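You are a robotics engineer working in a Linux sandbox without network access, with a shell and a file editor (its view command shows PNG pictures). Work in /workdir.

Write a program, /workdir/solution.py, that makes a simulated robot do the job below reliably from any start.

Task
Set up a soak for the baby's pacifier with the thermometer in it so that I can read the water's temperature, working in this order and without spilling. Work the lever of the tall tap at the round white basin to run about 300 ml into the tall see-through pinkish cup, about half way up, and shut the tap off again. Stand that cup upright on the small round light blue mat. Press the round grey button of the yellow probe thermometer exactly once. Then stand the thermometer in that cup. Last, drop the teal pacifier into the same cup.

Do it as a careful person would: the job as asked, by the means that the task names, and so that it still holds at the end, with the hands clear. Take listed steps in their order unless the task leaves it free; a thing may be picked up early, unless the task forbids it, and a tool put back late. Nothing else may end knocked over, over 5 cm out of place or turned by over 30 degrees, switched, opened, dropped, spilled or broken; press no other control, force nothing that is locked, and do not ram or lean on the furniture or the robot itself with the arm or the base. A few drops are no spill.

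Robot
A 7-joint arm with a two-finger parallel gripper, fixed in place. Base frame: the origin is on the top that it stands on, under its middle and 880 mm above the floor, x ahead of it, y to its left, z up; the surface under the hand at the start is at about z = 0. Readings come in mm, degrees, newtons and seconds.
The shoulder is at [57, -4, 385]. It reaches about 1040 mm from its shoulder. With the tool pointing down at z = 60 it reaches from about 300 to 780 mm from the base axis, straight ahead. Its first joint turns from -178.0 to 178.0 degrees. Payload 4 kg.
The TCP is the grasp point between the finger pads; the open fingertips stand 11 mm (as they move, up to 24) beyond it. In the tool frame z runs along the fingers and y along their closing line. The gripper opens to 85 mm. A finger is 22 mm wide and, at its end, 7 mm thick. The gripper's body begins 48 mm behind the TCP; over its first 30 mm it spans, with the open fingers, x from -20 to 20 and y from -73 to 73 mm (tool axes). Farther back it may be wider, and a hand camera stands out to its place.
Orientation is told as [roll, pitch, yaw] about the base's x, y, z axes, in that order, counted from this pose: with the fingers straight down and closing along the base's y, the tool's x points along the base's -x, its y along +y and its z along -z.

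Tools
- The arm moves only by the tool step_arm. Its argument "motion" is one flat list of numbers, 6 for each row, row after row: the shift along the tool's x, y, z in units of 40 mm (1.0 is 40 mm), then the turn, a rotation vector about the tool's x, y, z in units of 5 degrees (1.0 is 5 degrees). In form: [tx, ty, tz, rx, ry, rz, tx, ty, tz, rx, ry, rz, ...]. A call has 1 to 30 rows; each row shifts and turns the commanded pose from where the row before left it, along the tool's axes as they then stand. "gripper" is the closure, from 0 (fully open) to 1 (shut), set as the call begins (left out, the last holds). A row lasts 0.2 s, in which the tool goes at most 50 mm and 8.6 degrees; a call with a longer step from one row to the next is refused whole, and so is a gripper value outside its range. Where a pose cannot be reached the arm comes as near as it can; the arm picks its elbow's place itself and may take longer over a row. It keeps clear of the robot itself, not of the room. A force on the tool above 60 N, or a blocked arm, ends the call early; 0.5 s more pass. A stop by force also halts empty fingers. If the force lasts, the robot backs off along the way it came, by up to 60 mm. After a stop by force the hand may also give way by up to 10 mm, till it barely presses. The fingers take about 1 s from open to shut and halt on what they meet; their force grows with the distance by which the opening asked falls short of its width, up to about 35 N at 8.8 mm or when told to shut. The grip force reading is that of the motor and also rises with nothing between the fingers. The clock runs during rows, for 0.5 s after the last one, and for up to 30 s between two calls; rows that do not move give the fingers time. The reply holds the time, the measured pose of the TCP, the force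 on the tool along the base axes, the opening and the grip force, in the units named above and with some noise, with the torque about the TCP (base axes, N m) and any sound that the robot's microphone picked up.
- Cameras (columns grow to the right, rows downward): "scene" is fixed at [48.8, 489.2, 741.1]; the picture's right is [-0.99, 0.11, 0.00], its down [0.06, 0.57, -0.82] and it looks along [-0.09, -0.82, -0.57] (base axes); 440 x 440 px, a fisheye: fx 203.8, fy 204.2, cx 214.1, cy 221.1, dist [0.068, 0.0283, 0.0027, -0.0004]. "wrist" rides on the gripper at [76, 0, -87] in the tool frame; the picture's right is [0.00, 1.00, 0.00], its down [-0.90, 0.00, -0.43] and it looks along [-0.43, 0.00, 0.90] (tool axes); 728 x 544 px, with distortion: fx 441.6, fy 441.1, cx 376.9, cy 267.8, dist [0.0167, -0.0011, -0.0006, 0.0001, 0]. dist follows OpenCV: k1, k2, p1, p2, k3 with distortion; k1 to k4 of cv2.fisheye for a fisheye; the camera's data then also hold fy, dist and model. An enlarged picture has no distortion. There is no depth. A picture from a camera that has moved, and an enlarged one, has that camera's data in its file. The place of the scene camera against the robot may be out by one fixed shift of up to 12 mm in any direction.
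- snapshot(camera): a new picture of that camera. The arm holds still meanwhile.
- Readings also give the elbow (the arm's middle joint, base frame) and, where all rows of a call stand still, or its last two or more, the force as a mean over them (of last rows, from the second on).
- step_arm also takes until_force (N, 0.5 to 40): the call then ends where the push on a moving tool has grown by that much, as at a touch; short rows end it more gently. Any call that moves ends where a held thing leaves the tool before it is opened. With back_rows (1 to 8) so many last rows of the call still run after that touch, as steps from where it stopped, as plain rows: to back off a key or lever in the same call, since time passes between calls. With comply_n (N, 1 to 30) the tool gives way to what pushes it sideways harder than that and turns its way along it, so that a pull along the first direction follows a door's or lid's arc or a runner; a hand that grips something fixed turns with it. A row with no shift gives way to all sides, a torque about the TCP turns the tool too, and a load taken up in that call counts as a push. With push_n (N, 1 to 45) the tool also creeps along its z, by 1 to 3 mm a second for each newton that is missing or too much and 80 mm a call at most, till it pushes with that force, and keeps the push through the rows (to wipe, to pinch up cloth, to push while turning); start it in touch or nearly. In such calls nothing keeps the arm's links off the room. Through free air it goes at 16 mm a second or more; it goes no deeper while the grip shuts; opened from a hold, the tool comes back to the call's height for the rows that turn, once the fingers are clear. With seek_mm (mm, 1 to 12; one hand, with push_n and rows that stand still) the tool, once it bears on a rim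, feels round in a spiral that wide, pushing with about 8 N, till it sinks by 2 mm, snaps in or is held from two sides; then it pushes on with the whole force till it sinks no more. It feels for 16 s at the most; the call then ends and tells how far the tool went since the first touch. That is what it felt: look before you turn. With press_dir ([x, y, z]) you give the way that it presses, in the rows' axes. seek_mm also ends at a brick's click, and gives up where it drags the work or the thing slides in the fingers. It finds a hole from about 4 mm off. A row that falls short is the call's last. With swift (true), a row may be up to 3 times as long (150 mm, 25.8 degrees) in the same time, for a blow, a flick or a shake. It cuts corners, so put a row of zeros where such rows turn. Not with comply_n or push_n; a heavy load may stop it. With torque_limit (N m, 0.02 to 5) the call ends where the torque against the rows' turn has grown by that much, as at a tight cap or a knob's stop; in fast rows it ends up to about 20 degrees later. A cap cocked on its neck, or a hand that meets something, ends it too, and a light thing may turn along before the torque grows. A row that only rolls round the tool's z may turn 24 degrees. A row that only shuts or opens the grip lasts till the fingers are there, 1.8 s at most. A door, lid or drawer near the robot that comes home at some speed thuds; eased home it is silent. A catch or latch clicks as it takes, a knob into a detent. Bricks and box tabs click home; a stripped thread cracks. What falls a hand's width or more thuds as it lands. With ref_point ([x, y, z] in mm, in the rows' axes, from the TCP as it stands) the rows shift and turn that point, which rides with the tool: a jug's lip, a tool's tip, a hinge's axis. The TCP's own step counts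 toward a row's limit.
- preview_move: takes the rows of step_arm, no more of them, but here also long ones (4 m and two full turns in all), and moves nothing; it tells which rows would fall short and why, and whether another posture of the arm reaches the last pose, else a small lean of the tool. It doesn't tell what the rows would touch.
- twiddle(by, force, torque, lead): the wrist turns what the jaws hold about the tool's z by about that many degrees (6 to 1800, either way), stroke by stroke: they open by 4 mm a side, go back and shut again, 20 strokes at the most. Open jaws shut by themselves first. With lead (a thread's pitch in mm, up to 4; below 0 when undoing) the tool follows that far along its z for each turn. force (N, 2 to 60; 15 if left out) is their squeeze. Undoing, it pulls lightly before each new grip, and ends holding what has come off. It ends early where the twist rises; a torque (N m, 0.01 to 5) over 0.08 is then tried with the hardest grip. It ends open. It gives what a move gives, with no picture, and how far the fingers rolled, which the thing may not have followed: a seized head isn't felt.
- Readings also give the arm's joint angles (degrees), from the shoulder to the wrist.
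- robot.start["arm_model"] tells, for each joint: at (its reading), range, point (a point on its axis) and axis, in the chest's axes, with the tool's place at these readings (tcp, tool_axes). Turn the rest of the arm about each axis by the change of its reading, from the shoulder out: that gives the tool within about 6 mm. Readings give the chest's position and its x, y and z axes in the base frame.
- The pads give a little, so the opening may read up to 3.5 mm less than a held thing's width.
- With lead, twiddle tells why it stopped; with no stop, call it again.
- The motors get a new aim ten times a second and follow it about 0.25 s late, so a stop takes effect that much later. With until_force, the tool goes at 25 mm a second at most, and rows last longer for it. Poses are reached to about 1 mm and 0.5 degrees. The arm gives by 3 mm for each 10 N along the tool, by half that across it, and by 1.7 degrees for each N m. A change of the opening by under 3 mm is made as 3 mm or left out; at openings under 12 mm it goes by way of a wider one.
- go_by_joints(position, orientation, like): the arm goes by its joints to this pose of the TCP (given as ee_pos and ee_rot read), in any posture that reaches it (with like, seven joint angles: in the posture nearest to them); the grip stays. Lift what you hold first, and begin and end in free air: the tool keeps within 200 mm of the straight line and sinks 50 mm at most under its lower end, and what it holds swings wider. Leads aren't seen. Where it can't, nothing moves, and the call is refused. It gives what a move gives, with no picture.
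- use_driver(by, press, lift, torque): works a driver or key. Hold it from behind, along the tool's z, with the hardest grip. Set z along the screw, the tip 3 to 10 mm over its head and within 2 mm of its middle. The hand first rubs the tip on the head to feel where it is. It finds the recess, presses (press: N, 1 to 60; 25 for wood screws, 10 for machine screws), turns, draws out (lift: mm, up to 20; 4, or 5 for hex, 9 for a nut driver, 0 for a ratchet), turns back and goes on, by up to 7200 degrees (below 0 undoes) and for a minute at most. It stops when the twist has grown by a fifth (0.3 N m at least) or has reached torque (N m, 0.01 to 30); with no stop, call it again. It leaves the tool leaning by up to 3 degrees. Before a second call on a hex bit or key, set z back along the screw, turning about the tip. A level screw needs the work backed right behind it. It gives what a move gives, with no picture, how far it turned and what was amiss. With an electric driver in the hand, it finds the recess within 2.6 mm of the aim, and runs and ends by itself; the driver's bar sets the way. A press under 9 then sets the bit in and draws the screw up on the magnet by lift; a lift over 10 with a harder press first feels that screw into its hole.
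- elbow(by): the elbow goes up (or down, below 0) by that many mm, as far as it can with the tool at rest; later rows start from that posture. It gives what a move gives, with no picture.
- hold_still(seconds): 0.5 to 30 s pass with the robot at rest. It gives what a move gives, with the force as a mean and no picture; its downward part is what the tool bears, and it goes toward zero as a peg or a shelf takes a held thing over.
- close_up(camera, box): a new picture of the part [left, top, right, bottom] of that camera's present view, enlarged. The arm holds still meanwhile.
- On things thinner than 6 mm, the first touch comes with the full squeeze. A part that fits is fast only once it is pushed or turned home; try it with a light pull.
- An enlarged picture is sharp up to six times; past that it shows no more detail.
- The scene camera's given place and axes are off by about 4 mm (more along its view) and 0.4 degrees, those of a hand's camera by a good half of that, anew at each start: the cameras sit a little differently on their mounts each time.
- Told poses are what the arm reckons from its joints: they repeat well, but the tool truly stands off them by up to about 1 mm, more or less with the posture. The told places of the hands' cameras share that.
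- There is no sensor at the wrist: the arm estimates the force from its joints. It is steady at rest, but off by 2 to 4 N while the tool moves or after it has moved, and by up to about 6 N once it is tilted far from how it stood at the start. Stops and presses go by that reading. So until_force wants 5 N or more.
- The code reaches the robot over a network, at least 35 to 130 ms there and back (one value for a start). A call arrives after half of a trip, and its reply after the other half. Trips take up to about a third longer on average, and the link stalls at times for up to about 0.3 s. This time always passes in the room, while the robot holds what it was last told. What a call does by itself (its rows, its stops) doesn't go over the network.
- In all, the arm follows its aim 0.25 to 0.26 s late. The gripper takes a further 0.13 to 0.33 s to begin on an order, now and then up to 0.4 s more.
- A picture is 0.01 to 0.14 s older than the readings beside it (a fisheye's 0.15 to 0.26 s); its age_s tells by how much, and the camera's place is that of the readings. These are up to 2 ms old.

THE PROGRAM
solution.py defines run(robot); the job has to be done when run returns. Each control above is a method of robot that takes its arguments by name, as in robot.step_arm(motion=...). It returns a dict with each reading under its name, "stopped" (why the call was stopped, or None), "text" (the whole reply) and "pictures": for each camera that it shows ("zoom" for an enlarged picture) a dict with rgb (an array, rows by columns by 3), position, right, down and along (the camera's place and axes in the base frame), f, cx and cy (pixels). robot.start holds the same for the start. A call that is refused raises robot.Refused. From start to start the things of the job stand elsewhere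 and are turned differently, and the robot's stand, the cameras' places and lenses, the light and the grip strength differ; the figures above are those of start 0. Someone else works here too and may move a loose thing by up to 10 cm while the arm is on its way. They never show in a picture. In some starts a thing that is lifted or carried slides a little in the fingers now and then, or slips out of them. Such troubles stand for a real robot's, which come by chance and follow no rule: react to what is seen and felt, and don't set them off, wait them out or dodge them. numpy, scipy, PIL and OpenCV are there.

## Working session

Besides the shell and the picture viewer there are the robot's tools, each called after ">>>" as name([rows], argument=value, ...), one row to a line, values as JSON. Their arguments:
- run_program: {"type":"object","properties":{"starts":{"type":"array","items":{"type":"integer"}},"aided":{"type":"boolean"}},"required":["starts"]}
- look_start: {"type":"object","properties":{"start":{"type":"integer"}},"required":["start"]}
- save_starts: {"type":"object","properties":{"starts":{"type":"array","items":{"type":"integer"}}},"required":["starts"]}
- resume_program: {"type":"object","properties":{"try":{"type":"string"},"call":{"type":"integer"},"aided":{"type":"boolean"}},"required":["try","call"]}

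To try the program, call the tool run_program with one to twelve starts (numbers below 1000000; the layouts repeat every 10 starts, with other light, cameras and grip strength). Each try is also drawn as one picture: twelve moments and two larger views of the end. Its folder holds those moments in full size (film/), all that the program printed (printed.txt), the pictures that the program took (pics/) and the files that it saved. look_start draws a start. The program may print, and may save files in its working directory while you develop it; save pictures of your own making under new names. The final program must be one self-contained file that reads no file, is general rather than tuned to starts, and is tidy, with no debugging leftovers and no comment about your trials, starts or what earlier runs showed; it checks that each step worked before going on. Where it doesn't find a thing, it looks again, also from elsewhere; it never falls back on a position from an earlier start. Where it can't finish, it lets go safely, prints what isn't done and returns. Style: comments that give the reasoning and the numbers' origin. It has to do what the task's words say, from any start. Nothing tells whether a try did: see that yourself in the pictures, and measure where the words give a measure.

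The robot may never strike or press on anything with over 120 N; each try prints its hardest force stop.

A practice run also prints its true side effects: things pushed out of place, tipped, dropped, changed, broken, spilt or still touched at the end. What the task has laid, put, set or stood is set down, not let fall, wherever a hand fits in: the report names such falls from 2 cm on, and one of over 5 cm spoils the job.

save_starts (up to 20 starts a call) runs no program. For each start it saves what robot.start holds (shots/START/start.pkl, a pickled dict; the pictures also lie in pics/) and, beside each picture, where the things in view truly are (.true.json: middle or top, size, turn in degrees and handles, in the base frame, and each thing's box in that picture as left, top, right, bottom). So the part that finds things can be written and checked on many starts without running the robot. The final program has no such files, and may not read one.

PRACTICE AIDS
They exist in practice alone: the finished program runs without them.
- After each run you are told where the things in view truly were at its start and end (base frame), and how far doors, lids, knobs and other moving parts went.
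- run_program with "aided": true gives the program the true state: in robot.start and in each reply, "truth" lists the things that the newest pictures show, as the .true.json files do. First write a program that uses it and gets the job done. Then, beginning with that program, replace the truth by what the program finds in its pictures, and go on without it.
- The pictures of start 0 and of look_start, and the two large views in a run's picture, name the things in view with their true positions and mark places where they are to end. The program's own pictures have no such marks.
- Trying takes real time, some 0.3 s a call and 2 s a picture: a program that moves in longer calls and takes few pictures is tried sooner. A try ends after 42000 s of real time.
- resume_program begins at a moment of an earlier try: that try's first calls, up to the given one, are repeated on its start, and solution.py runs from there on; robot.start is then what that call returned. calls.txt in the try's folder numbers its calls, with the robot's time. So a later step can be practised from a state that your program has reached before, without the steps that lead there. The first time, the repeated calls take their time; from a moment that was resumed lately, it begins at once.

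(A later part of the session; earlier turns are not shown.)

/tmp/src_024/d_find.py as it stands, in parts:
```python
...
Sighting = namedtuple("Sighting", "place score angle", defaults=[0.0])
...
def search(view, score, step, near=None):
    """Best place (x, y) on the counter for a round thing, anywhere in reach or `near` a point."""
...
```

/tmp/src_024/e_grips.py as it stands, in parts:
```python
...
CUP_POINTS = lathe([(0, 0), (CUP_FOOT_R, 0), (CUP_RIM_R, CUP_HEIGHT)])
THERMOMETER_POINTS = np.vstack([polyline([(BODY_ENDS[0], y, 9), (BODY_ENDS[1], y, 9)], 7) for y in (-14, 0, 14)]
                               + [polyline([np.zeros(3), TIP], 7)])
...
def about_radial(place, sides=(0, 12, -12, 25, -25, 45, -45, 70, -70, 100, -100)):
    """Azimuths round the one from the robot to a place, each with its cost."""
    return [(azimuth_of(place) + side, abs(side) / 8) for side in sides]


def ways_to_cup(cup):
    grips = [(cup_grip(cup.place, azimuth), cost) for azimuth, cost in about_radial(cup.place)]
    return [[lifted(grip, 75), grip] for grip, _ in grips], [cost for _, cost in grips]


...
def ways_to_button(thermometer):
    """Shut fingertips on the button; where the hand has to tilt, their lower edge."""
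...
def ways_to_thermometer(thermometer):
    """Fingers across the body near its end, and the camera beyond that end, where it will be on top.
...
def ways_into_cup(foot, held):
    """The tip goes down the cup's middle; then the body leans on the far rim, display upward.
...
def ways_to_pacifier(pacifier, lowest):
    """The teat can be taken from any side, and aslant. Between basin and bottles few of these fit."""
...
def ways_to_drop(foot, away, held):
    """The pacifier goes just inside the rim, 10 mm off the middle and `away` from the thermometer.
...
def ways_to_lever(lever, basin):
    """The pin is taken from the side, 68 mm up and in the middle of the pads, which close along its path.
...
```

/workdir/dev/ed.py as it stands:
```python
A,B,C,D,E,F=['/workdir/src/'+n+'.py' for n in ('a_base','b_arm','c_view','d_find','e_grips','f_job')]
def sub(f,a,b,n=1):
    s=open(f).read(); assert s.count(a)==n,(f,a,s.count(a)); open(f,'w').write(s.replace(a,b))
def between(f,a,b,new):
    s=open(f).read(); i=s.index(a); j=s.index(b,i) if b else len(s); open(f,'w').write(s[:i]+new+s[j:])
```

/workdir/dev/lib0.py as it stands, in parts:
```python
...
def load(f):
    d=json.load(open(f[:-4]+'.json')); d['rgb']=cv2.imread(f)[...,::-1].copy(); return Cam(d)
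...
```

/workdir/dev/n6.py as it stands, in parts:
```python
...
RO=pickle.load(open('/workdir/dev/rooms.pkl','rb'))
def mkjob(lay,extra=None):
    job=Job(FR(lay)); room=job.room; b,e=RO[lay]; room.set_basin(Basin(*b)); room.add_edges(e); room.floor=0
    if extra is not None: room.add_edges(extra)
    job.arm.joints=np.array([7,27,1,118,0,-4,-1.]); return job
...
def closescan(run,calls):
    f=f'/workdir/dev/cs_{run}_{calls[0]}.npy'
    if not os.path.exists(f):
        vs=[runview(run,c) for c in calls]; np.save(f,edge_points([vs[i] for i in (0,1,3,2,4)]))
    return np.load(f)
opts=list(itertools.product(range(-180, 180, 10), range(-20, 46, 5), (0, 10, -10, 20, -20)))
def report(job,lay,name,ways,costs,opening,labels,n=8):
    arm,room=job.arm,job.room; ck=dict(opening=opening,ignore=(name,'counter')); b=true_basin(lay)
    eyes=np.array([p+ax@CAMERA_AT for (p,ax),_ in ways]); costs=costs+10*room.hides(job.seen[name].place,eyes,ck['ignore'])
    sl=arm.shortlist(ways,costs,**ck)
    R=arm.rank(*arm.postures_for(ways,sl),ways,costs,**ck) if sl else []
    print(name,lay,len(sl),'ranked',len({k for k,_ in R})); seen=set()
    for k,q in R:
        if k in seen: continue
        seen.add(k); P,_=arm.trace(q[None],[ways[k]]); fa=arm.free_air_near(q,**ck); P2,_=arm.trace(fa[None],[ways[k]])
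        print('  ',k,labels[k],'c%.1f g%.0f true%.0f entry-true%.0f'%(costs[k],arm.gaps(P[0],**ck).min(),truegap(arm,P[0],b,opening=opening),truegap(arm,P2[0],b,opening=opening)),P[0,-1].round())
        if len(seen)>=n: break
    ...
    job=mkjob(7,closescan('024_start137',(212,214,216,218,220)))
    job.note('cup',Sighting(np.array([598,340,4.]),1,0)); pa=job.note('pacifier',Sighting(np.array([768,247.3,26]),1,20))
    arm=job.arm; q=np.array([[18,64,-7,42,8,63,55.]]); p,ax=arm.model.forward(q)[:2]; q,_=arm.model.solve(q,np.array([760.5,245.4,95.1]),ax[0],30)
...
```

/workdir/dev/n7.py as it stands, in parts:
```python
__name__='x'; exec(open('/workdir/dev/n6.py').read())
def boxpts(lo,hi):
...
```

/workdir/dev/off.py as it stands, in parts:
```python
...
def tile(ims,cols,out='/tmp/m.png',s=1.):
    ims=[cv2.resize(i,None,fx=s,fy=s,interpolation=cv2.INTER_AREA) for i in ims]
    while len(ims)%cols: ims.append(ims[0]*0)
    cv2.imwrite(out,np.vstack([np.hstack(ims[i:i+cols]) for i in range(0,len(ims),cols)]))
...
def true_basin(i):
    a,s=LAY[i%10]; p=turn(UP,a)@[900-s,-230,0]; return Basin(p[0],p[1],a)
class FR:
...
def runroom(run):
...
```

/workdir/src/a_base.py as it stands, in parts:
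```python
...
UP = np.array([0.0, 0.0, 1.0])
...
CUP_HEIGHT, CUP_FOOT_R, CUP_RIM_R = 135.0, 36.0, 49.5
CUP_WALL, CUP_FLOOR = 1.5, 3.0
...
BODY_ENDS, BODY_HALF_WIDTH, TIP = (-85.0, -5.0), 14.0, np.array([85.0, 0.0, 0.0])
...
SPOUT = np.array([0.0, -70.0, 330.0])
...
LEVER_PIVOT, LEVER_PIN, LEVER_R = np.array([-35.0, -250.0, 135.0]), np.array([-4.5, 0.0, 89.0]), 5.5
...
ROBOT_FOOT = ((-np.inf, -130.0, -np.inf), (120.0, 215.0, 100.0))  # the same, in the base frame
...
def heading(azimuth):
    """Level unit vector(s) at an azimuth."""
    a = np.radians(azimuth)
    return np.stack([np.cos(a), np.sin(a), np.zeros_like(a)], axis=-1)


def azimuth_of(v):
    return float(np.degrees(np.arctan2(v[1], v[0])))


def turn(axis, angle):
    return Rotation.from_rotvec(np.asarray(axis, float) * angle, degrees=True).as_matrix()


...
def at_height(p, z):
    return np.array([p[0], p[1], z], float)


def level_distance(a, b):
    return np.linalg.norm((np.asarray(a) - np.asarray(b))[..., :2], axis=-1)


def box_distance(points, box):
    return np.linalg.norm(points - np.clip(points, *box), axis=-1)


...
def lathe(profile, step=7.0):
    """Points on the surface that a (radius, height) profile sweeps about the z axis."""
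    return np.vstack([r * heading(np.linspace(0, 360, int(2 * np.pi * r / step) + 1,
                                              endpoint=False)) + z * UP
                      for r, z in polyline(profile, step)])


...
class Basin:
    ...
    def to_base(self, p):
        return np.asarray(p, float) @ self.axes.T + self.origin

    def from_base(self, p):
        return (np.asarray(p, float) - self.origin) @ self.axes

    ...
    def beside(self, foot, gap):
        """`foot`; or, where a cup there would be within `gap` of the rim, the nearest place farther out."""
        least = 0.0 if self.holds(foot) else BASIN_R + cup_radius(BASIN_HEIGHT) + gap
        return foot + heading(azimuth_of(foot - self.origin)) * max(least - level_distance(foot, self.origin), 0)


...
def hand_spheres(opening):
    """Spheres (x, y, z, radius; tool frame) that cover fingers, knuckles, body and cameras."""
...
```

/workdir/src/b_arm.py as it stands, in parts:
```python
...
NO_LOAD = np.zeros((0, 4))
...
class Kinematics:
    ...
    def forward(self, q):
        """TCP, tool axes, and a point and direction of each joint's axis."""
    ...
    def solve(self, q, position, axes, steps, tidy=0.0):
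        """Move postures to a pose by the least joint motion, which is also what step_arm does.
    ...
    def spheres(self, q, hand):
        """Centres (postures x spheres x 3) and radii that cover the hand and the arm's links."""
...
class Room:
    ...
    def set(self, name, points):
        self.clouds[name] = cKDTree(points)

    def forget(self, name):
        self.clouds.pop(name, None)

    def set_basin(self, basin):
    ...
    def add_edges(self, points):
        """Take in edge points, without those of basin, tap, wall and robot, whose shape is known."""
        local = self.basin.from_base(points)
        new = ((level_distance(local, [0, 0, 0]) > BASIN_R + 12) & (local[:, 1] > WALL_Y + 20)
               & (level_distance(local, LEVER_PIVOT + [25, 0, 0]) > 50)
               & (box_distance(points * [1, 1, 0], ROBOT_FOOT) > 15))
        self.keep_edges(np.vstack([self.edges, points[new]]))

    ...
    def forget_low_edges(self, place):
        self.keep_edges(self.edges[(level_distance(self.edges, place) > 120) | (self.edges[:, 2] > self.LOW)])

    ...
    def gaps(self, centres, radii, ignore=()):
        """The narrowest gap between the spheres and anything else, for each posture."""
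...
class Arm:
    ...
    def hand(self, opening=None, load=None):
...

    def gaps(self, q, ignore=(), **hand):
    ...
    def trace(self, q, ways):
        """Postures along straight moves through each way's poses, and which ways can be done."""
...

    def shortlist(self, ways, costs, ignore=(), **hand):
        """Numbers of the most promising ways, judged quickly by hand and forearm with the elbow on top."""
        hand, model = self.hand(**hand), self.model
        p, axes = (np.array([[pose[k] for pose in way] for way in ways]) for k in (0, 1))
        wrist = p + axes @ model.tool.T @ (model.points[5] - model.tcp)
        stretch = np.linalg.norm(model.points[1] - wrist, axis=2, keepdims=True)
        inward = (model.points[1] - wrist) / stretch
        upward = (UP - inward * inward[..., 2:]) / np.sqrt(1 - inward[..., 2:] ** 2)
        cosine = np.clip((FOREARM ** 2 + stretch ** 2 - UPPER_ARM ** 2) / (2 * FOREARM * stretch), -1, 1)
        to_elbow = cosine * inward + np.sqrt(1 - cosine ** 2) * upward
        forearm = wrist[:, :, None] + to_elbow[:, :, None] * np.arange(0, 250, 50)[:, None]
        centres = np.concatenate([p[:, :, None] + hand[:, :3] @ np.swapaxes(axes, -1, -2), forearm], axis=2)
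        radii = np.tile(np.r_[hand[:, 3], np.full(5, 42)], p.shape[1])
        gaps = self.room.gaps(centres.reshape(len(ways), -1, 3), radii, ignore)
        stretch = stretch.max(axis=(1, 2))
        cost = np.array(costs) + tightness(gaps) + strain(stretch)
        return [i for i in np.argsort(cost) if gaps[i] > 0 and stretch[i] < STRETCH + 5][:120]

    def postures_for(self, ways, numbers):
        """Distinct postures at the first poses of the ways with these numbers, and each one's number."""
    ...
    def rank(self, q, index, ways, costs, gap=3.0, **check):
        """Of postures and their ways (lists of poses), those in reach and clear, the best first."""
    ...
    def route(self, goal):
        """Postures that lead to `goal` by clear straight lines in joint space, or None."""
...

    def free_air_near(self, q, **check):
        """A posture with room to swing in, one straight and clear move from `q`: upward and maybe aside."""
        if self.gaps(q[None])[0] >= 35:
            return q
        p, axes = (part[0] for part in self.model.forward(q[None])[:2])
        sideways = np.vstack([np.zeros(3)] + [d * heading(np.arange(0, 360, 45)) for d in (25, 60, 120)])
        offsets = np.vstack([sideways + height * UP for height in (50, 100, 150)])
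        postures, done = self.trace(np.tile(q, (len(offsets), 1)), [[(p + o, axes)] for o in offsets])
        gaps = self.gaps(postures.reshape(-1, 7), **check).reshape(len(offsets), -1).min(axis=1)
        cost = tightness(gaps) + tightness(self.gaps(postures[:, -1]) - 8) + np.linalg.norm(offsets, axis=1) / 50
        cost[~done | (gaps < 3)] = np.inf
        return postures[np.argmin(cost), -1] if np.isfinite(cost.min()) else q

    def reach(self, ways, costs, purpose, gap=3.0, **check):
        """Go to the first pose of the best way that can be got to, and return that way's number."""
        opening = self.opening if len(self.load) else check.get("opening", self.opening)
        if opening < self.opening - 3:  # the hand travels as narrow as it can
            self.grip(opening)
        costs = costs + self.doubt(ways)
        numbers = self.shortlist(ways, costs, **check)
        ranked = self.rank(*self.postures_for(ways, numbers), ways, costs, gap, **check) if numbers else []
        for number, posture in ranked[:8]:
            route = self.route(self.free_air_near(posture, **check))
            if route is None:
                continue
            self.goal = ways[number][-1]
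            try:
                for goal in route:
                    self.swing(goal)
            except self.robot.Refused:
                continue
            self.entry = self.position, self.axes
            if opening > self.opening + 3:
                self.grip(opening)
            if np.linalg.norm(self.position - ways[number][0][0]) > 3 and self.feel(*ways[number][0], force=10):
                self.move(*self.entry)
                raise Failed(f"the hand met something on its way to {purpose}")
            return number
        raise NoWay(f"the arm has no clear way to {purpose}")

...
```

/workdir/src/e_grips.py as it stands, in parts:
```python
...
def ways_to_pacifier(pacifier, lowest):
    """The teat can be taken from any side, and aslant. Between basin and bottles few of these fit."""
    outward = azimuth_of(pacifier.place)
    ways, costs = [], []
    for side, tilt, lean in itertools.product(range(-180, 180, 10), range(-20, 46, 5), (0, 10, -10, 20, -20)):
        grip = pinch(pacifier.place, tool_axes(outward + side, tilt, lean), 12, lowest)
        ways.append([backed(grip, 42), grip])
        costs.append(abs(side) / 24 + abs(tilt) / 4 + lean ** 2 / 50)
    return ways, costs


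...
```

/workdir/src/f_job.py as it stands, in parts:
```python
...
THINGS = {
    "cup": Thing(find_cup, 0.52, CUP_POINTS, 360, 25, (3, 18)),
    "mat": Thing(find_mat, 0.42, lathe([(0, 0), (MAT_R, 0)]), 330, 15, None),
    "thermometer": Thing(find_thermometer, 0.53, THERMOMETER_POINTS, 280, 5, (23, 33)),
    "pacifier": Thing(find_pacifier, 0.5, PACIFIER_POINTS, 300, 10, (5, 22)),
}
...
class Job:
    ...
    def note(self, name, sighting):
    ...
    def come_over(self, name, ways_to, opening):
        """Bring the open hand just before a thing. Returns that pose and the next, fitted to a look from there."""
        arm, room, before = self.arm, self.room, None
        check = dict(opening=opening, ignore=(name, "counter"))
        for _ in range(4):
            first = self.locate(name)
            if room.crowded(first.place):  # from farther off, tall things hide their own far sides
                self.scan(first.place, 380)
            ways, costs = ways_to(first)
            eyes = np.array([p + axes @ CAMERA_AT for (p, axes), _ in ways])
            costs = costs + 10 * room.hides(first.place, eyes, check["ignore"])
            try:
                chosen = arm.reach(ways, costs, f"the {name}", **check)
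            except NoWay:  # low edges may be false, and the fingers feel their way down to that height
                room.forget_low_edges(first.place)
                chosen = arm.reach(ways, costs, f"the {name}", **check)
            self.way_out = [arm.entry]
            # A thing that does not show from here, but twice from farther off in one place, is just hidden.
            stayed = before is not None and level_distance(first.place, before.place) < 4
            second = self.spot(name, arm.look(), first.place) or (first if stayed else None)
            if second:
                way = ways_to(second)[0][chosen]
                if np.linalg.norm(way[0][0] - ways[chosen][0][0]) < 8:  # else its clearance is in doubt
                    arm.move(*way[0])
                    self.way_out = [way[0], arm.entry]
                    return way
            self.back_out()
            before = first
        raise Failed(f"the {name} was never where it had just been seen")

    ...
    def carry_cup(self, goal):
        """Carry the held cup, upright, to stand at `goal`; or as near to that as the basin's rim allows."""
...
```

```bash
cd /workdir; cat > /tmp/e.py <<'EOF'
exec(open('/workdir/dev/ed.py').read())
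sub(E,'''    for side, tilt, lean in itertools.product(range(-180, 180, 10), range(-20, 46, 5), (0, 10, -10, 20, -20)):
''','''    leans = (0, 5, -5, 10, -10, 20, -20)
    for side, tilt, lean in itertools.product(range(-180, 180, 10), range(-20, 46, 5), leans):
''')
sub(B,"    def shortlist(self, ways, costs, ignore=(), **hand):","    def shortlist(self, ways, costs, gap, ignore=(), **hand):")
sub(B,"if gaps[i] > 0 and stretch[i]","if gaps[i] > gap - 3 and stretch[i]")
sub(B,"numbers = self.shortlist(ways, costs, **check)","numbers = self.shortlist(ways, costs, min(gap, 3), **check)")
sub(B,"    def free_air_near(self, q, **check):","    def free_air_near(self, q, gap, **check):")
sub(B,"cost[~done | (gaps < 3)] = np.inf","cost[~done | (gaps < gap)] = np.inf")
sub(B,"self.route(self.free_air_near(posture, **check))","self.route(self.free_air_near(posture, min(gap, 3), **check))")
sub(F,'''            except NoWay:  # low edges may be false, and the fingers feel their way down to that height
                room.forget_low_edges(first.place)
                chosen = arm.reach(ways, costs, f"the {name}", **check)
''','''            except NoWay:  # low edges may be false and the hand's spheres are 5 too wide, so feel the way
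                room.forget_low_edges(first.place)
                chosen = arm.reach(ways, costs, f"the {name}", gap=-5, **check)
''')
EOF
python /tmp/e.py; sed -i 's/(0, 10, -10, 20, -20)))/(0, 5, -5, 10, -10, 20, -20)))/; s/arm.shortlist(ways,costs,\*\*ck)/arm.shortlist(ways,costs,3,**ck)/; s/arm.free_air_near(q,\*\*ck)/arm.free_air_near(q,3,**ck)/' dev/n6.py
for r in runs/*start1[123][37]; do echo $r $(grep -A14 "> scan (\[7[5-8].*380)" $r/log.txt | grep snap | head -5 | cut -c2-4 | tr '\n' ' ') $(grep "< locate S(\[7[5-8].* 26" $r/log.txt | head -1 | cut -c12-); done
```

```text
runs/019_start113 181 183 185 187 189 ] < locate S([767.5 72.1 26. ], 0.95, 81.7)
runs/019_start117
runs/021_start123 180 182 184 186 188 ] < locate S([768.5 72. 26. ], 0.93, 81.9)
runs/021_start127 179 181 183 185 187 ] < locate S([767. 249.7 26. ], 0.92, -157.6)
runs/024_start133 193 195 197 199 201 ] < locate S([768.4 69.9 26. ], 0.93, 87.3)
runs/024_start137 158 160 162 164 166 ] < locate S([768.3 247.5 26. ], 0.94, 19.6)
```

```bash
cd /workdir; grep -h "reach the pacifier" runs/021_start127/log.txt | head -3; cat > dev/n8.py <<'EOF'
__name__='x'; exec(open('/workdir/dev/n6.py').read())
def runjob(run,lay,calls):
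    f=f'/workdir/dev/room_{run}.pkl'
    if not os.path.exists(f):
        room,V=runroom(run); b=room.basin; pickle.dump(((*b.origin[:2],b.azimuth),room.edges),open(f,'wb'))
    RO[lay]=pickle.load(open(f,'rb')); return mkjob(lay,closescan(run,calls))
for run,lay,c0,pl in (('019_start113',3,181,(767.5,72.1,26)),('021_start123',3,180,(768.5,72,26)),('024_start133',3,193,(768.4,69.9,26)),('021_start127',7,179,(767,249.7,26)),('024_start137',7,212,(768,247.3,26))):
    job=runjob(run,lay,tuple(range(c0,c0+9,2))); print(run,job.room.basin.origin-true_basin(lay).origin)
    if lay==7: job.note('cup',Sighting(np.array([598,340,4.]),1,0))
    pa=job.note('pacifier',Sighting(np.array(pl),1,0)); report(job,lay,'pacifier',*ways_to_pacifier(pa,13),32,opts,5)
EOF
time python dev/n8.py
```

```text
[190  377.3] < reach the pacifier way 1707 of 2520 cost 5.8 gap [18.] cpu 2.7
[209  419.0] < reach the pacifier way 1707 of 2520 cost 5.8 gap [18.] cpu 3.1
[228  459.6] < reach the pacifier way 1707 of 2520 cost 5.8 gap [17.] cpu 2.7
019_start113 [-1.  1.  0.]
pacifier 3 98 ranked 19
   1115 (-70, 5, -5) c4.7 g12 true4 entry-true4 [  9.  87.   4.  14.   3.  83. -73.]
   1983 (20, -5, -5) c2.6 g10 true-5 entry-true-5 [ 9. 87.  1. 13.  5. 83. 16.]
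   2864 (110, -5, 5) c6.3 g11 true3 entry-true3 [  8.  87.  -2.  14.   8.  83. 106.]
   1113 (-70, 5, 0) c4.2 g6 true-5 entry-true-5 [ 10.  79.   7.  34.  -3.  66. -72.]
   1990 (20, 0, -5) c1.3 g5 true-12 entry-true-12 [ 8. 79.  0. 34.  5. 66. 15.]
021_start123 [4.5 2.  0. ]
pacifier 3 120 ranked 36
   1115 (-70, 5, -5) c4.7 g13 true5 entry-true5 [  9.  88.   3.  12.   3.  83. -73.]
   1990 (20, 0, -5) c1.3 g6 true-11 entry-true-11 [ 8. 79.  0. 34.  5. 66. 15.]
   2081 (30, -5, -5) c3.0 g9 true-14 entry-true-14 [ 9. 85.  1. 19.  6. 78. 25.]
   1113 (-70, 5, 0) c4.2 g6 true-4 entry-true-4 [ 10.  79.   7.  34.  -3.  66. -72.]
   1983 (20, -5, -5) c2.6 g11 true-4 entry-true-4 [ 9. 88.  1. 12.  5. 84. 16.]
024_start133 [ 1.6 -3.2  0. ]
pacifier 3 120 ranked 34
   1115 (-70, 5, -5) c4.7 g14 true4 entry-true4 [  9.  88.   4.  13.   3.  83. -73.]
   1983 (20, -5, -5) c2.6 g12 true-5 entry-true-5 [ 8. 88.  1. 12.  5. 83. 16.]
   1990 (20, 0, -5) c1.3 g6 true-12 entry-true-12 [ 8. 79.  0. 34.  5. 66. 15.]
   2864 (110, -5, 5) c6.3 g11 true3 entry-true3 [  8.  88.  -1.  13.   7.  83. 106.]
   2591 (80, 10, 5) c6.3 g13 true13 entry-true13 [ 1. 89. -4.  9. -7. 85. 85.]
021_start127 [ 0.7 -1.4  0. ]
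pacifier 7 28 ranked 10
   2482 (70, 0, -10) c14.9 g6 true6 entry-true6 [20. 78. -5. 36. 10. 57. 63.]
   2585 (80, 5, -5) c15.1 g7 true4 entry-true4 [16. 83. -7. 25.  3. 67. 80.]
   2293 (50, 5, -10) c15.3 g4 true-3 entry-true-3 [20. 76. -3. 40.  7. 53. 44.]
   2592 (80, 10, -5) c16.3 g5 true-3 entry-true-3 [14. 82. -9. 27. -1. 65. 84.]
   2384 (60, 0, -10) c14.5 g3 true6 entry-true6 [21. 79. -3. 34. 10. 59. 52.]
024_start137 [ 2.9 -3.   0. ]
pacifier 7 30 ranked 10
   2482 (70, 0, -10) c14.9 g6 true5 entry-true5 [20. 78. -5. 36. 10. 57. 63.]
   2585 (80, 5, -5) c15.1 g8 true3 entry-true3 [16. 83. -7. 24.  3. 67. 81.]
   2487 (70, 5, -5) c14.7 g8 true4 entry-true4 [17. 82. -6. 27.  3. 65. 70.]
   2384 (60, 0, -10) c14.5 g4 true5 entry-true5 [21. 79. -3. 34. 10. 59. 52.]
   2480 (70, 0, -5) c13.4 g5 true14 entry-true14 [19. 85. -3. 19.  5. 71. 67.]
real	4m8.664s
user	4m17.193s
sys	0m20.775s
```

```bash
cd /workdir; cat dev/plan3.py; python - <<'EOF'
import json,glob
for i in range(10):
    f=glob.glob(f'/workdir/shots/{i}/pics/*.true.json'); d={}
    for x in f:
        j=json.load(open(x)); j=j if isinstance(j,list) else j.get('things',j)
        for t in j: d[t['name']]=t
    print(i,{k:(v.get('middle'),v.get('turn')) for k,v in d.items() if k in('measuring cup','drip mat','probe thermometer','pacifier')})
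EOF
```

```text
exec(open('/workdir/dev/off.py').read())
E=pickle.load(open('/workdir/dev/E.pkl','rb'))
for i in E:
    if len(sys.argv)>1 and str(i) not in sys.argv[1:]: continue
    job=Job(FR(i)); room,arm=job.room,job.arm; b=true_basin(i); room.set_basin(b); room.floor=0
    for e in E[i][0]: room.add_edges(e)
    S=dict(zip(('thermometer','pacifier','cup','mat'),(Sighting(*s) for s in E[i][1:])))
    for n in S: job.note(n,S[n])
    out=[]
    def best(tag,wc,here=False,**ck):
        ways,costs=wc
        qi=(np.tile(arm.joints,(len(ways),1)),np.arange(len(ways))) if here else arm.postures_for(ways,arm.shortlist(ways,costs,**ck))
        R=arm.rank(*qi,ways,costs,**ck)
        if not R: out.append(tag+' NONE'); return None
        k,q=R[0]; P,_=arm.trace(q[None],[ways[k]]); g=arm.gaps(P[0],**ck).min()
        out.append('%s #%d c%.0f g%.0f e%.0f-%.0f'%(tag,k,costs[k],g,P[0,:,3].min(),P[0,:,3].max())); arm.joints=P[0,-1]; return ways[k]
    def carry(tag,goal,watch):
        w=best(tag,ways_to_cup(job.seen['cup']),opening=38,ignore=('cup',))
        if not w: return
        p,ax=w[-1]; th=job.seen['cup']; pts=(th.place+CUP_POINTS-p)@ax; pts=pts[np.unique(np.round(pts/16),axis=0,return_index=True)[1]]
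        arm.load=np.c_[pts,np.full(len(pts),5.)]; room.forget('cup'); arm.opening=10
        arm.position,arm.axes=p+25*UP+b.beside(th.place,16)-th.place,ax; arm.joints=arm.model.solve(arm.joints[None],arm.position,ax,8)[0][0]
        def choose(ways,costs,purpose):
            w=best('carry',(ways,costs),True); out.append(' '.join('%.0f'%(p[2]-123) for p,_ in w or [])); raise StopIteration
        arm.choose=choose
        try: job.carry_cup(goal)
        except StopIteration: pass
        arm.load=NO_LOAD; job.note('cup',Sighting(b.beside(goal,2),1))
    sp=at_height(b.to_base(SPOUT),12); carry('cup',sp,False)
    best('lever',ways_to_lever(Sighting(b.to_base(LEVER_PIVOT+[0,-3,0]),1),b),opening=42,ignore=('lever',))
    foot=S['mat'].place; carry('cupB',foot,True); foot=job.seen['cup'].place
    best('button',ways_to_button(S['thermometer']),opening=52,ignore=('thermometer','counter'))
    w=best('thermo',ways_to_thermometer(S['thermometer']),opening=52,ignore=('thermometer','counter'))
    if w:
        p,ax=w[-1]; th=S['thermometer']; held=ax.T@(th.place-p),ax.T@turn(UP,th.angle); room.forget('thermometer')
        w=best('into',ways_into_cup(foot,held),opening=52,load=NO_LOAD)
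        if w: p,ax=w[2]; pts=p+(held[0]+THERMOMETER_POINTS@held[1].T)@ax.T; room.set('thermometer',pts); away=azimuth_of(foot-pts.mean(0))
    w=best('paci',ways_to_pacifier(S['pacifier'],13),opening=32,ignore=('pacifier','counter'))
    if w:
        p,ax=w[-1]; th=S['pacifier']; held=ax.T@(th.place-p),ax.T@turn(UP,th.angle); room.forget('pacifier')
        best('drop',ways_to_drop(foot,away,held),opening=32,load=NO_LOAD)
    print(i,' | '.join(out))
0 {'measuring cup': (None, None), 'drip mat': (None, None), 'probe thermometer': (None, None), 'pacifier': (None, None)}
1 {'measuring cup': (None, None), 'drip mat': (None, None), 'probe thermometer': (None, None), 'pacifier': (None, None)}
2 {'measuring cup': (None, None), 'drip mat': (None, None), 'probe thermometer': (None, None), 'pacifier': (None, None)}
3 {'measuring cup': (None, None), 'drip mat': (None, None), 'probe thermometer': (None, None)}
4 {'measuring cup': (None, None), 'drip mat': (None, None), 'probe thermometer': (None, None), 'pacifier': (None, None)}
5 {'measuring cup': (None, None), 'drip mat': (None, None), 'probe thermometer': (None, None), 'pacifier': (None, None)}
6 {'measuring cup': (None, None), 'drip mat': (None, None), 'probe thermometer': (None, None), 'pacifier': (None, None)}
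7 {'measuring cup': (None, None), 'drip mat': (None, None), 'probe thermometer': (None, None), 'pacifier': (None, None)}
8 {'measuring cup': (None, None), 'drip mat': (None, None), 'probe thermometer': (None, None), 'pacifier': (None, None)}
9 {'measuring cup': (None, None), 'drip mat': (None, None), 'probe thermometer': (None, None), 'pacifier': (None, None)}
```

```bash
cd /workdir; cat > dev/mc.py <<'EOF'
exec(open('/workdir/dev/off.py').read())
E=pickle.load(open('/workdir/dev/E.pkl','rb'))
def plan(i,name,move):
    job=Job(FR(i)); room,arm=job.room,job.arm; b=true_basin(i); room.set_basin(b); room.floor=0
    for e in E[i][0]: room.add_edges(e)
    S=dict(zip(('thermometer','pacifier','cup','mat'),(Sighting(*s) for s in E[i][1:])))
    for n in S: job.note(n,S[n])
    if name:
        s=S[name]._replace(place=S[name].place+[*move[:2],0],angle=S[name].angle+move[2]); pts=s.place+THINGS[name].points@turn(UP,s.angle).T; L=b.from_base(pts)
        others=np.vstack([room.edges]+[room.clouds[n].data for n in S if n!=name and (n,name) not in (('cup','mat'),('cup','thermometer'),('cup','pacifier'))])
        if L[:,1].max()>345 or L[:,1].min()<-300 or L[:,0].max()>200 or level_distance(L,[0,0,0]).min()<195 or cKDTree(others[:,:2]).query(pts[:,:2])[0].min()<8 or box_distance(pts*[1,1,0],ROBOT_FOOT).min()<10: return None
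        S[name]=s; job.note(name,s)
    out=[]; arm.joints=np.array([azimuth_of(b.origin),27,1,118,0,-4,-1.])
    def best(tag,wc,here=False,thing=None,**ck):
        ways,costs=wc; gap=3
        for attempt in range(2 if thing else 1):
            if attempt: room.forget_low_edges(S[thing].place); gap=-5
            sl=None if here else arm.shortlist(ways,costs,gap,**ck)
            R=[] if sl==[] else arm.rank(*((np.tile(arm.joints,(len(ways),1)),np.arange(len(ways))) if here else arm.postures_for(ways,sl)),ways,costs,gap,**ck)
            if R: break
        if not R: out.append(tag+' NONE'); return None
        k,q=R[0]; P,_=arm.trace(q[None],[ways[k]]); g=arm.gaps(P[0],**ck).min()
        out.append('%s #%d c%.0f g%.0f%s e%.0f-%.0f'%(tag,k,costs[k],g,'!' if gap<3 else '',P[0,:,3].min(),P[0,:,3].max())); arm.joints=P[0,-1]; return ways[k]
    def carry(tag,goal):
        w=best(tag,ways_to_cup(job.seen['cup']),thing='cup',opening=38,ignore=('cup','counter'))
        if w:
            p,ax=w[-1]; th=job.seen['cup']; pts=(th.place+CUP_POINTS-p)@ax; pts=pts[np.unique(np.round(pts/16),axis=0,return_index=True)[1]]
            arm.load=np.c_[pts,np.full(len(pts),5.)]; room.forget('cup'); arm.opening=10
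            arm.position,arm.axes=p+25*UP+b.beside(th.place,16)-th.place,ax; arm.joints=arm.model.solve(arm.joints[None],arm.position,ax,8)[0][0]
            def choose(ways,costs,purpose):
                w=best('carry',(ways,costs),True); raise StopIteration
            arm.choose=choose
            try: job.carry_cup(goal)
            except StopIteration: pass
        arm.load=NO_LOAD; job.note('cup',Sighting(b.beside(goal,2),1))
    sp=at_height(b.to_base(SPOUT),12)
    if name in ('cup',None): carry('cup',sp)
    if name=='cup': return out
    job.note('cup',Sighting(sp,1))
    if name is None: best('lever',ways_to_lever(Sighting(b.to_base(LEVER_PIVOT+[0,-3,0]),1),b),opening=42,ignore=('lever',))
    if name in ('mat',None): carry('cupB',S['mat'].place)
    else: job.note('cup',Sighting(b.beside(S['mat'].place,2),1))
    foot=job.seen['cup'].place; away=azimuth_of(foot)+180
    if name!='pacifier': best('button',ways_to_button(S['thermometer']),thing='thermometer',opening=52,ignore=('thermometer','counter'))
    w=best('thermo',ways_to_thermometer(S['thermometer']),thing='thermometer',opening=52,ignore=('thermometer','counter'))
    room.forget('thermometer')
    if w:
        p,ax=w[-1]; th=S['thermometer']; held=ax.T@(th.place-p),ax.T@turn(UP,th.angle)
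        w=best('into',ways_into_cup(foot,held),opening=52,load=NO_LOAD)
        if w: p,ax=w[2]; pts=p+(held[0]+THERMOMETER_POINTS@held[1].T)@ax.T; room.set('thermometer',pts); away=azimuth_of(foot-pts.mean(0))
    if name=='thermometer': return out
    w=best('paci',ways_to_pacifier(S['pacifier'],13),thing='pacifier',opening=32,ignore=('pacifier','counter'))
    if w:
        p,ax=w[-1]; th=S['pacifier']; held=ax.T@(th.place-p),ax.T@turn(UP,th.angle); room.forget('pacifier')
        best('drop',ways_to_drop(foot,away,held),opening=32,load=NO_LOAD)
    return out
if __name__=='__main__':
    rng=np.random.default_rng(int(sys.argv[1])); n=0
    while n<int(sys.argv[2]):
        i=int(rng.choice(list(E))); name=str(rng.choice(sys.argv[3:] or ['cup','mat','thermometer','pacifier']))
        move=np.round([*(rng.uniform(40,100)*heading(rng.uniform(0,360)))[:2],rng.uniform(-30,30)])
        out=plan(i,name,move)
        if out: n+=1; print(i,name,move.astype(int).tolist(),' | '.join(out),flush=True)
EOF
export OMP_NUM_THREADS=1 OPENBLAS_NUM_THREADS=1; (timeout 560 python dev/mc.py 1 100 > /tmp/mc1.txt 2>&1 &) ; timeout 560 python dev/mc.py 2 100 > /tmp/mc2.txt 2>&1; wc -l /tmp/mc?.txt; grep -h "NONE\|!\|Error" /tmp/mc?.txt; cat /tmp/mc?.txt | awk '{print $2}' | sort | uniq -c
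```

```text
   73 /tmp/mc1.txt
   73 /tmp/mc2.txt
  146 total
8 thermometer [-46, 43, 0] button #34 c32 g60 e136-137 | thermo #6 c45 g60 e138-139 | into NONE
3 thermometer [-57, 33, 12] button #18 c6 g38 e123-123 | thermo #0 c0 g60! e108-109 | into #4 c2 g18 e125-133
17 pacifier [12, -46, 11] thermo #0 c0 g12 e99-100 | into #0 c0 g18 e119-129 | paci #1605 c3 g2! e9-14 | drop #5 c7 g15 e62-68
17 pacifier [-91, 32, 14] thermo #0 c0 g12 e99-100 | into #0 c0 g18 e119-129 | paci #2381 c3 g-4! e34-35 | drop #85 c7 g9 e51-58
17 thermometer [24, 32, -17] button #12 c3 g17 e110-110 | thermo #0 c0 g31! e93-93 | into #0 c0 g18 e119-129
8 thermometer [-58, 76, 9] button #34 c32 g60 e138-139 | thermo #6 c45 g60 e141-141 | into NONE
14 thermometer [53, 7, -11] button #17 c33 g8 e139-140 | thermo #7 c68 g-1! e118-119 | into NONE
8 thermometer [-78, 6, 27] button #34 c32 g60 e141-142 | thermo #7 c68 g58 e136-137 | into NONE
17 pacifier [19, -44, 25] thermo #0 c0 g12 e99-100 | into #0 c0 g18 e119-129 | paci #1612 c4 g-0! e28-32 | drop #5 c7 g10 e66-72
     32 cup
     21 mat
     35 pacifier
     58 thermometer
```

```bash
cd /workdir; python - <<'EOF'
import re,glob
# first and later sightings of each loose thing in each run: which were moved, and how far
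for f in sorted(glob.glob('runs/02[14]_start1*/log.txt')+glob.glob('runs/019_start1*/log.txt')):
    first={}; ev=[]
    for l in open(f):
        m=re.search(r'< find_(cup|mat|thermometer|pacifier) S\(\[\s*(\S+)\s+(\S+)\s+\S+\s*\], ([\d.]+)',l)
        if m and float(m.group(4))>.65:
            n,p=m.group(1),(float(m.group(2)),float(m.group(3)))
            if n in first and n+'x' not in first:
                d=((p[0]-first[n][0])**2+(p[1]-first[n][1])**2)**.5
                if 25<d<130: ev.append((n,int(l[1:4]),round(d))); first[n+'x']=1
            first.setdefault(n,p)
        if '> carry_cup' in l: first['cupx']=1
    print(f[5:17],ev,end='; ')
EOF
```

```text
019_start110 []; 019_start112 []; 019_start113 []; 019_start114 []; 019_start116 []; 019_start117 []; 019_start118 []; 019_start119 []; 021_start120 []; 021_start121 []; 021_start122 []; 021_start123 []; 021_start124 []; 021_start125 [('thermometer', 167, 94)]; 021_start126 []; 021_start127 []; 021_start128 [('thermometer', 144, 93)]; 021_start129 []; 024_start130 [('thermometer', 176, 77)]; 024_start131 []; 024_start132 [('thermometer', 124, 92)]; 024_start133 [('thermometer', 145, 42)]; 024_start134 []; 024_start135 []; 024_start136 [('thermometer', 122, 69)]; 024_start137 []; 024_start138 []; 024_start139 []; 
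```

```bash
cd /workdir; cat > dev/n9.py <<'EOF'
__name__='x'; exec(open('/workdir/dev/mc.py').read())
_w=ways_into_cup; G={}
def ways_into_cup(foot,held): G['a']=(foot,held); return _w(foot,held)
_J=Job
def Job(r): G['j']=_J(r); return G['j']
for i,mv in ((8,[-46,43,0]),(14,[53,7,-11]),(8,[-78,6,27])):
    print(plan(i,'thermometer',mv)); job=G['j']; arm=job.arm; foot,held=G['a']; print(foot,job.seen['thermometer'],arm.model.low,arm.model.high)
    ways,costs=_w(foot,held); ck=dict(opening=52,load=NO_LOAD); sl=arm.shortlist(ways,costs,3,**ck); print(sl)
    q,idx=arm.postures_for(ways,list(range(len(ways))))
    P,done=arm.trace(q,[ways[k] for k in idx])
    for k,p,d in zip(idx,P,done):
        if k%2==0:
            C,r=arm.model.spheres(p,arm.hand(**ck))
            print(k,about_radial(foot)[k//2][0].__round__(),d,p[0].round(),p[np.argmin(arm.model.forward(p)[0][:,2])].round(),arm.gaps(p,**ck).min().round(),{n:round(float((t.query(C)[0]-r).min())) for n,t in job.room.clouds.items() if (t.query(C)[0]-r).min()<5})
EOF
python dev/n9.py | cut -c1-170
```

```text
['button #34 c32 g60 e136-137', 'thermo #6 c45 g60 e138-139', 'into NONE']
[706.2  -3.2   4. ] Sighting(place=array([315.6, -22.9,   7. ]), score=np.float32(0.8031686), angle=np.float64(334.915584)) [-175. -126. -175.    2. -175. -117. -175.] [1
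[np.int64(0), np.int64(4), np.int64(2), np.int64(6), np.int64(8), np.int64(10), np.int64(12), np.int64(16), np.int64(1), np.int64(3), np.int64(5), np.int64(7), np.int64(9
0 0 True [  -9.   62.  -11.  125.    5. -105.   10.] [  -7.   81.   -8.  112.    6. -103.    9.] 1.0 {'cup': 1}
0 0 True [  -7.   62.   -8.  125.    4. -105.    8.] [  -6.   80.   -6.  112.    5. -104.    7.] 1.0 {'cup': 1}
0 0 True [  -0.   61.    0.  125.    0. -105.   -0.] [  -0.   80.    0.  112.    0. -104.   -0.] 1.0 {'cup': 1}
0 0 True [   6.   61.    8.  125.   -3. -105.   -8.] [   5.   80.    7.  112.   -5. -104.   -8.] 1.0 {'cup': 1}
2 12 True [-20.  62. -11. 122.  27. -98.  10.] [-17.  80.  -8. 110.  28. -97.  12.] 1.0 {'cup': 1}
2 12 True [ -10.   61.    2.  123.   23. -103.    0.] [  -9.   79.    2.  110.   21. -102.    2.] 1.0 {'cup': 1}
2 12 True [  -7.   61.    5.  123.   21. -104.   -3.] [  -6.   80.    5.  110.   19. -103.   -1.] 1.0 {'cup': 1}
2 12 True [  -3.   61.   10.  123.   19. -106.   -7.] [  -3.   80.    9.  110.   16. -104.   -6.] 1.0 {'cup': 1}
4 -12 True [   2.   62.  -10.  122.  -18. -106.    8.] [   2.   80.   -9.  110.  -16. -104.    5.] 1.0 {'cup': 1}
4 -12 True [   6.   61.   -5.  123.  -21. -104.    3.] [   6.   80.   -4.  110.  -19. -103.    1.] 1.0 {'cup': 1}
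4 -12 True [   9.   61.   -1.  123.  -22. -103.   -0.] [   8.   80.   -1.  110.  -21. -101.   -2.] 1.0 {'cup': 1}
4 -12 True [ 19.  61.  11. 123. -27. -98. -11.] [ 17.  80.   9. 110. -28. -97. -13.] 1.0 {'cup': 1}
6 25 True [-40.  66. -28. 115.  53. -77.  14.] [-36.  83. -22. 103.  55. -77.  17.] 1.0 {'cup': 1}
6 25 True [-44.  68. -33. 115.  54. -74.  17.] [-39.  84. -26. 103.  56. -73.  19.] 1.0 {'cup': 1}
6 25 True [-18.  61.   3. 116.  44. -98.  -4.] [-16.  79.   3. 104.  42. -96.  -1.] 1.0 {'cup': 1}
6 25 True [-19.  61.   1. 116.  44. -97.  -3.] [-17.  79.   2. 104.  42. -96.   0.] 1.0 {'cup': 1}
6 25 True [ -11.   61.   13.  116.   40. -104.  -11.] [ -10.   79.   12.  104.   36. -101.   -7.] 1.0 {'cup': 1}
8 -25 True [  10.   62.  -13.  115.  -39. -104.   11.] [   9.   80.  -11.  104.  -36. -101.    7.] 1.0 {'cup': 1}
8 -25 True [ 17.  61.  -3. 116. -43. -98.   4.] [ 16.  79.  -3. 104. -42. -96.   0.] 1.0 {'cup': 1}
8 -25 True [ 18.  61.  -1. 116. -44. -97.   3.] [ 17.  79.  -2. 104. -42. -95.  -1.] 1.0 {'cup': 1}
8 -25 True [ 44.  67.  35. 117. -53. -72. -18.] [ 40.  84.  29. 105. -56. -71. -21.] 1.0 {'cup': 1}
8 -25 True [ 43.  66.  33. 116. 127.  74. 163.] [ 38.  83.  27. 105. 124.  73. 160.] 1.0 {'cup': 1}
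10 45 True [-46.  69. -30.  97. -95.  70. 167.] [-41.  84. -24.  87. -93.  67. 172.] -1.0 {'clutter': -1, 'cup': 1}
10 45 True [-23.  63.   7.  98.  67. -98. -20.] [-20.  80.   9.  87.  65. -95. -15.] -1.0 {'clutter': -1, 'cup': 1}
10 45 True [ -19.   64.   13.   98.   64. -102.  -22.] [-17.  81.  14.  87.  61. -98. -17.] -1.0 {'clutter': -1, 'cup': 1}
12 -45 True [  18.   65.  -14.   97.  -63. -103.   22.] [ 17.  81. -13.  87. -61. -98.  17.] 1.0 {'cup': 1}
12 -45 True [ 27.  63.   0.  97. -70. -93.  18.] [ 24.  80.  -1.  87. -70. -89.  12.] 1.0 {'cup': 1}
12 -45 True [  43.   66.   24.   98.   98.   74. -166.] [  38.   82.   20.   88.   96.   71. -172.] 1.0 {'cup': 1}
14 70 True [-46.  81. -42.  64. -56.  78. 130.] [-41.  93. -36.  54. -51.  77. 135.] -20.0 {'basin': -16, 'clutter': -20, 'cup': 1}
14 70 True [-41.  77. -28.  64. -68.  86. 134.] [-37.  90. -23.  54. -64.  84. 139.] -16.0 {'basin': -16, 'clutter': -10, 'cup': 1}
14 70 True [-43.  78. -33.  64. -64.  83. 133.] [-38.  91. -28.  54. -60.  81. 138.] -16.0 {'basin': -16, 'clutter': -14, 'cup': 1}
14 70 True [ -21.   74.   18.   65.   76. -113.  -44.] [ -19.   89.   20.   55.   76. -107.  -38.] -16.0 {'basin': -16, 'clutter': 3, 'cup': 1}
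14 70 True [ -21.   73.   16.   65.   77. -112.  -44.] [ -20.   89.   19.   55.   77. -106.  -38.] -16.0 {'basin': -16, 'clutter': 3, 'cup': 1}
16 -70 True [  20.   75.  -18.   64.  -76. -113.   44.] [  19.   90.  -20.   54.  -76. -107.   38.] 1.0 {'cup': 1}
16 -70 True [  21.   74.  -16.   64.  -77. -112.   44.] [  19.   90.  -18.   54.  -78. -106.   38.] 1.0 {'cup': 1}
16 -70 True [  41.   75.   28.   66.   69.   86. -134.] [  36.   89.   23.   55.   64.   83. -139.] 1.0 {'cup': 1}
16 -70 True [  47.   79.   43.   66.   56.   78. -129.] [  42.   92.   38.   56.   50.   76. -135.] 1.0 {'cup': 1}
['button #17 c33 g8 e139-140', 'thermo #7 c68 g-1! e118-119', 'into NONE']
[516.3  40.9   4. ] Sighting(place=array([430.9, -53.6,   7. ]), score=np.float32(0.7552359), angle=np.float64(263.559872)) [-175. -126. -175.    2. -175. -117. -175.] [1
[]
6 30 True [-54.  82. -27. 140.  76. -89.  45.] [-51.  98. -20. 124.  78. -87.  45.] -8.0 {'cup': -8}
6 30 True [ -34.   76.   -5.  141.   75. -115.   38.] [ -33.   94.   -5.  124.   71. -110.   38.] -8.0 {'cup': -8}
8 -20 True [  44.   75.    4.  140.  -75. -115.  -37.] [  43.   93.    4.  124.  -72. -110.  -37.] -8.0 {'cup': -8}
10 50 True [ -38.   68.   -2.  125.   90. -104.   13.] [ -35.   87.   -0.  111.   87. -100.   18.] -8.0 {'cup': -8}
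10 50 True [ -33.   68.    5.  125.   89. -111.   13.] [ -30.   87.    5.  112.   85. -107.   18.] -8.0 {'cup': -8}
12 -40 True [  48.   68.    2.  124.  -91. -104.  -12.] [ 46.  86.   1. 111. -88. -99. -17.] -8.0 {'cup': -8}
14 75 True [-61.  79. -41. 100. -53.  76. 153.] [-56.  93. -34.  89. -47.  72. 159.] -8.0 {'cup': -8}
14 75 True [ -29.   68.    7.  101.  102. -115.  -10.] [ -27.   85.    8.   90.  101. -108.   -3.] -8.0 {'cup': -8}
16 -65 True [  39.   68.   -7.  100. -103. -115.   11.] [  37.   85.   -8.   89. -102. -108.    4.] -8.0 {'cup': -8}
16 -65 True [  69.   75.   39.  101.   56.   79. -153.] [  64.   90.   32.   90.   49.   75. -159.] -8.0 {'cup': -8}
18 105 True [-42.  81. -35.  68. -43. 107. 132.] [-38.  95. -30.  58. -36. 104. 140.] -40.0 {'clutter': -40, 'cup': -8}
20 -95 True [  52.   80.   35.   69.   44.  108. -131.] [  48.   94.   30.   58.   36.  105. -139.] -8.0 {'cup': -8}
['button #34 c32 g60 e141-142', 'thermo #7 c68 g58 e136-137', 'into NONE']
[706.2  -3.2   4. ] Sighting(place=array([283.6, -59.9,   7. ]), score=np.float32(0.8031686), angle=np.float64(361.915584)) [-175. -126. -175.    2. -175. -117. -175.] [1
[]
0 0 False [  -9.   68.  -11.  121.    8. -114.   12.] [ -11.   87.  -13.  106.   13. -110.   16.] -8.0 {'cup': -8}
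0 0 False [  -0.   67.    0.  121.    0. -114.   -0.] [  -0.   88.    0.  107.   -0. -115.   -0.] -9.0 {'cup': -9}
0 0 False [   8.   68.   11.  121.   -8. -114.  -12.] [  11.   86.   14.  107.  -13. -110.  -17.] -8.0 {'cup': -8}
2 12 True [ -27.   71.  -21.  118.   35. -101.   21.] [-24.  88. -17. 105.  36. -99.  21.] -8.0 {'cup': -8}
2 12 False [  -9.   67.    3.  119.   22. -112.   -0.] [ -11.   85.   -1.  105.   24. -108.    5.] -8.0 {'cup': -8}
2 12 True [ -21.   69.  -14.  119.   31. -105.   15.] [ -19.   86.  -10.  105.   32. -103.   15.] -8.0 {'cup': -8}
2 12 False [  -6.   67.    7.  119.   19. -114.   -4.] [ -10.   85.    0.  105.   23. -109.    4.] -8.0 {'cup': -8}
4 -12 False [   4.   68.   -7.  119.  -18. -114.    4.] [   9.   85.    0.  105.  -22. -108.   -4.] -8.0 {'cup': -8}
4 -12 False [   8.   67.   -2.  119.  -21. -112.   -0.] [  10.   85.    1.  105.  -24. -108.   -5.] -8.0 {'cup': -8}
4 -12 True [  22.   68.   15.  119.  -31. -105.  -16.] [  19.   86.   12.  105.  -33. -102.  -16.] -8.0 {'cup': -8}
4 -12 True [ 43.  79.  45. 120. 137.  85. 139.] [ 40.  94.  37. 106. 132.  83. 142.] -8.0 {'cup': -8}
6 25 True [ -17.   67.    3.  112.   42. -107.   -3.] [ -16.   85.    4.   99.   41. -104.   -1.] -8.0 {'cup': -8}
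6 25 True [ -12.   67.   10.  112.   38. -111.   -8.] [ -12.   85.    9.   99.   36. -108.   -5.] -8.0 {'cup': -8}
6 25 False [  -9.   68.   14.  113.   35. -113.  -11.] [ -11.   85.   10.   99.   36. -108.   -5.] -8.0 {'cup': -8}
8 -25 True [  17.   67.   -3.  112.  -42. -107.    3.] [  15.   85.   -3.   99.  -41. -104.    0.] -8.0 {'cup': -8}
8 -25 True [  11.   68.  -10.  112.  -38. -111.    8.] [  11.   85.   -9.   99.  -36. -107.    5.] -8.0 {'cup': -8}
8 -25 False [   8.   68.  -14.  112.  -35. -114.   11.] [  10.   85.   -9.   99.  -36. -108.    5.] -8.0 {'cup': -8}
8 -25 True [ 44.  73.  35. 113. 122.  79. 160.] [ 40.  89.  29. 100. 118.  77. 159.] -8.0 {'cup': -8}
10 45 True [-48.  76. -34.  94. -92.  72. 170.] [-43.  91. -28.  82. -89.  71. 173.] -16.0 {'basin': 0, 'clutter': -16, 'cup': -8}
10 45 True [ -25.   69.    2.   95.   67. -102.  -17.] [-23.  85.   4.  83.  66. -98. -13.] -16.0 {'basin': 0, 'clutter': -16, 'cup': -8}
10 45 True [ -18.   69.   14.   95.   59. -111.  -21.] [ -16.   86.   15.   83.   57. -106.  -17.] -16.0 {'basin': 0, 'clutter': -16, 'cup': -8}
12 -45 True [  17.   70.  -14.   94.  -58. -111.   21.] [  16.   87.  -15.   82.  -57. -106.   17.] -8.0 {'cup': -8}
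12 -45 True [  25.   69.   -2.   95.  -66. -102.   17.] [ 23.  86.  -4.  82. -66. -98.  13.] -8.0 {'cup': -8}
12 -45 True [  46.   73.   32.   96.   95.   74. -170.] [  42.   89.   26.   83.   91.   72. -173.] -8.0 {'cup': -8}
14 70 True [-40.  81. -28.  62. -72.  91. 136.] [-36.  96. -23.  49. -68.  90. 140.] -43.0 {'basin': -43, 'clutter': -26, 'cup': -8}
14 70 True [-45.  85. -42.  62. -60.  83. 133.] [-40.  99. -36.  48. -55.  84. 137.] -43.0 {'basin': -43, 'clutter': -35, 'cup': -8}
16 -70 True [  40.   80.   28.   63.   72.   90. -136.] [  36.   95.   23.   50.   68.   89. -139.] -8.0 {'cup': -8}
16 -70 True [  46.   83.   43.   64.   59.   82. -132.] [  41.   97.   38.   50.   53.   83. -136.] -8.0 {'cup': -8}
```

```bash
cd /workdir; cat > dev/n10.py <<'EOF'
exec(open('/workdir/dev/off.py').read())
tree=cKDTree(lathe([(0, 0), (CUP_FOOT_R, 0), (CUP_RIM_R, CUP_HEIGHT)],2)); H=hand_spheres(52); foot=np.zeros(3)
th=Sighting(np.array([0,0,7.]),1,0)
for tilt,w in zip((15, 22, 8, 0, 30, -8, -15, -22),ways_to_thermometer(th)[0]):
    p,ax=w[-1]; held=ax.T@(th.place-p),ax.T; out=[]
    for lean,near,short in ((13,0,0),(6,0,0),(13,10,0),(13,15,0),(13,15,10),(13,20,10),(18,20,0),(18,20,10),(18,25,10)):
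        hanging=np.column_stack([-UP,heading(-90),-heading(0)]); g=[]
        for s in np.linspace(0,1,5):
            axes=turn(heading(90),6+s*(lean-6))@hanging@held[1].T
            P=(30+s*(CUP_FLOOR+5+short-30))*UP-near*heading(0)*s-axes@(held[0]+held[1]@TIP)
            g.append((tree.query(P+H[:,:3]@axes.T)[0]-H[:,3]).min())
        out.append('%4.0f'%min(g))
    print('%4d'%tilt,*out)
EOF
python dev/n10.py
```

```text
  15   18   24   21   22   30   31   17   26   27
  22   20   25   22   23   32   33   19   28   29
   8   16   22   19   20   29   29   16   24   26
   0   15   15   17   18   27   28   14   23   24
  30   23   28   25   26   34   35   22   31   32
  -8   10    8   11   11   21   22   12   22   22
 -15    1    2    4    5   14   15    5   15   15
 -22   -8   -4   -3   -2    7    9   -2    8    8
```

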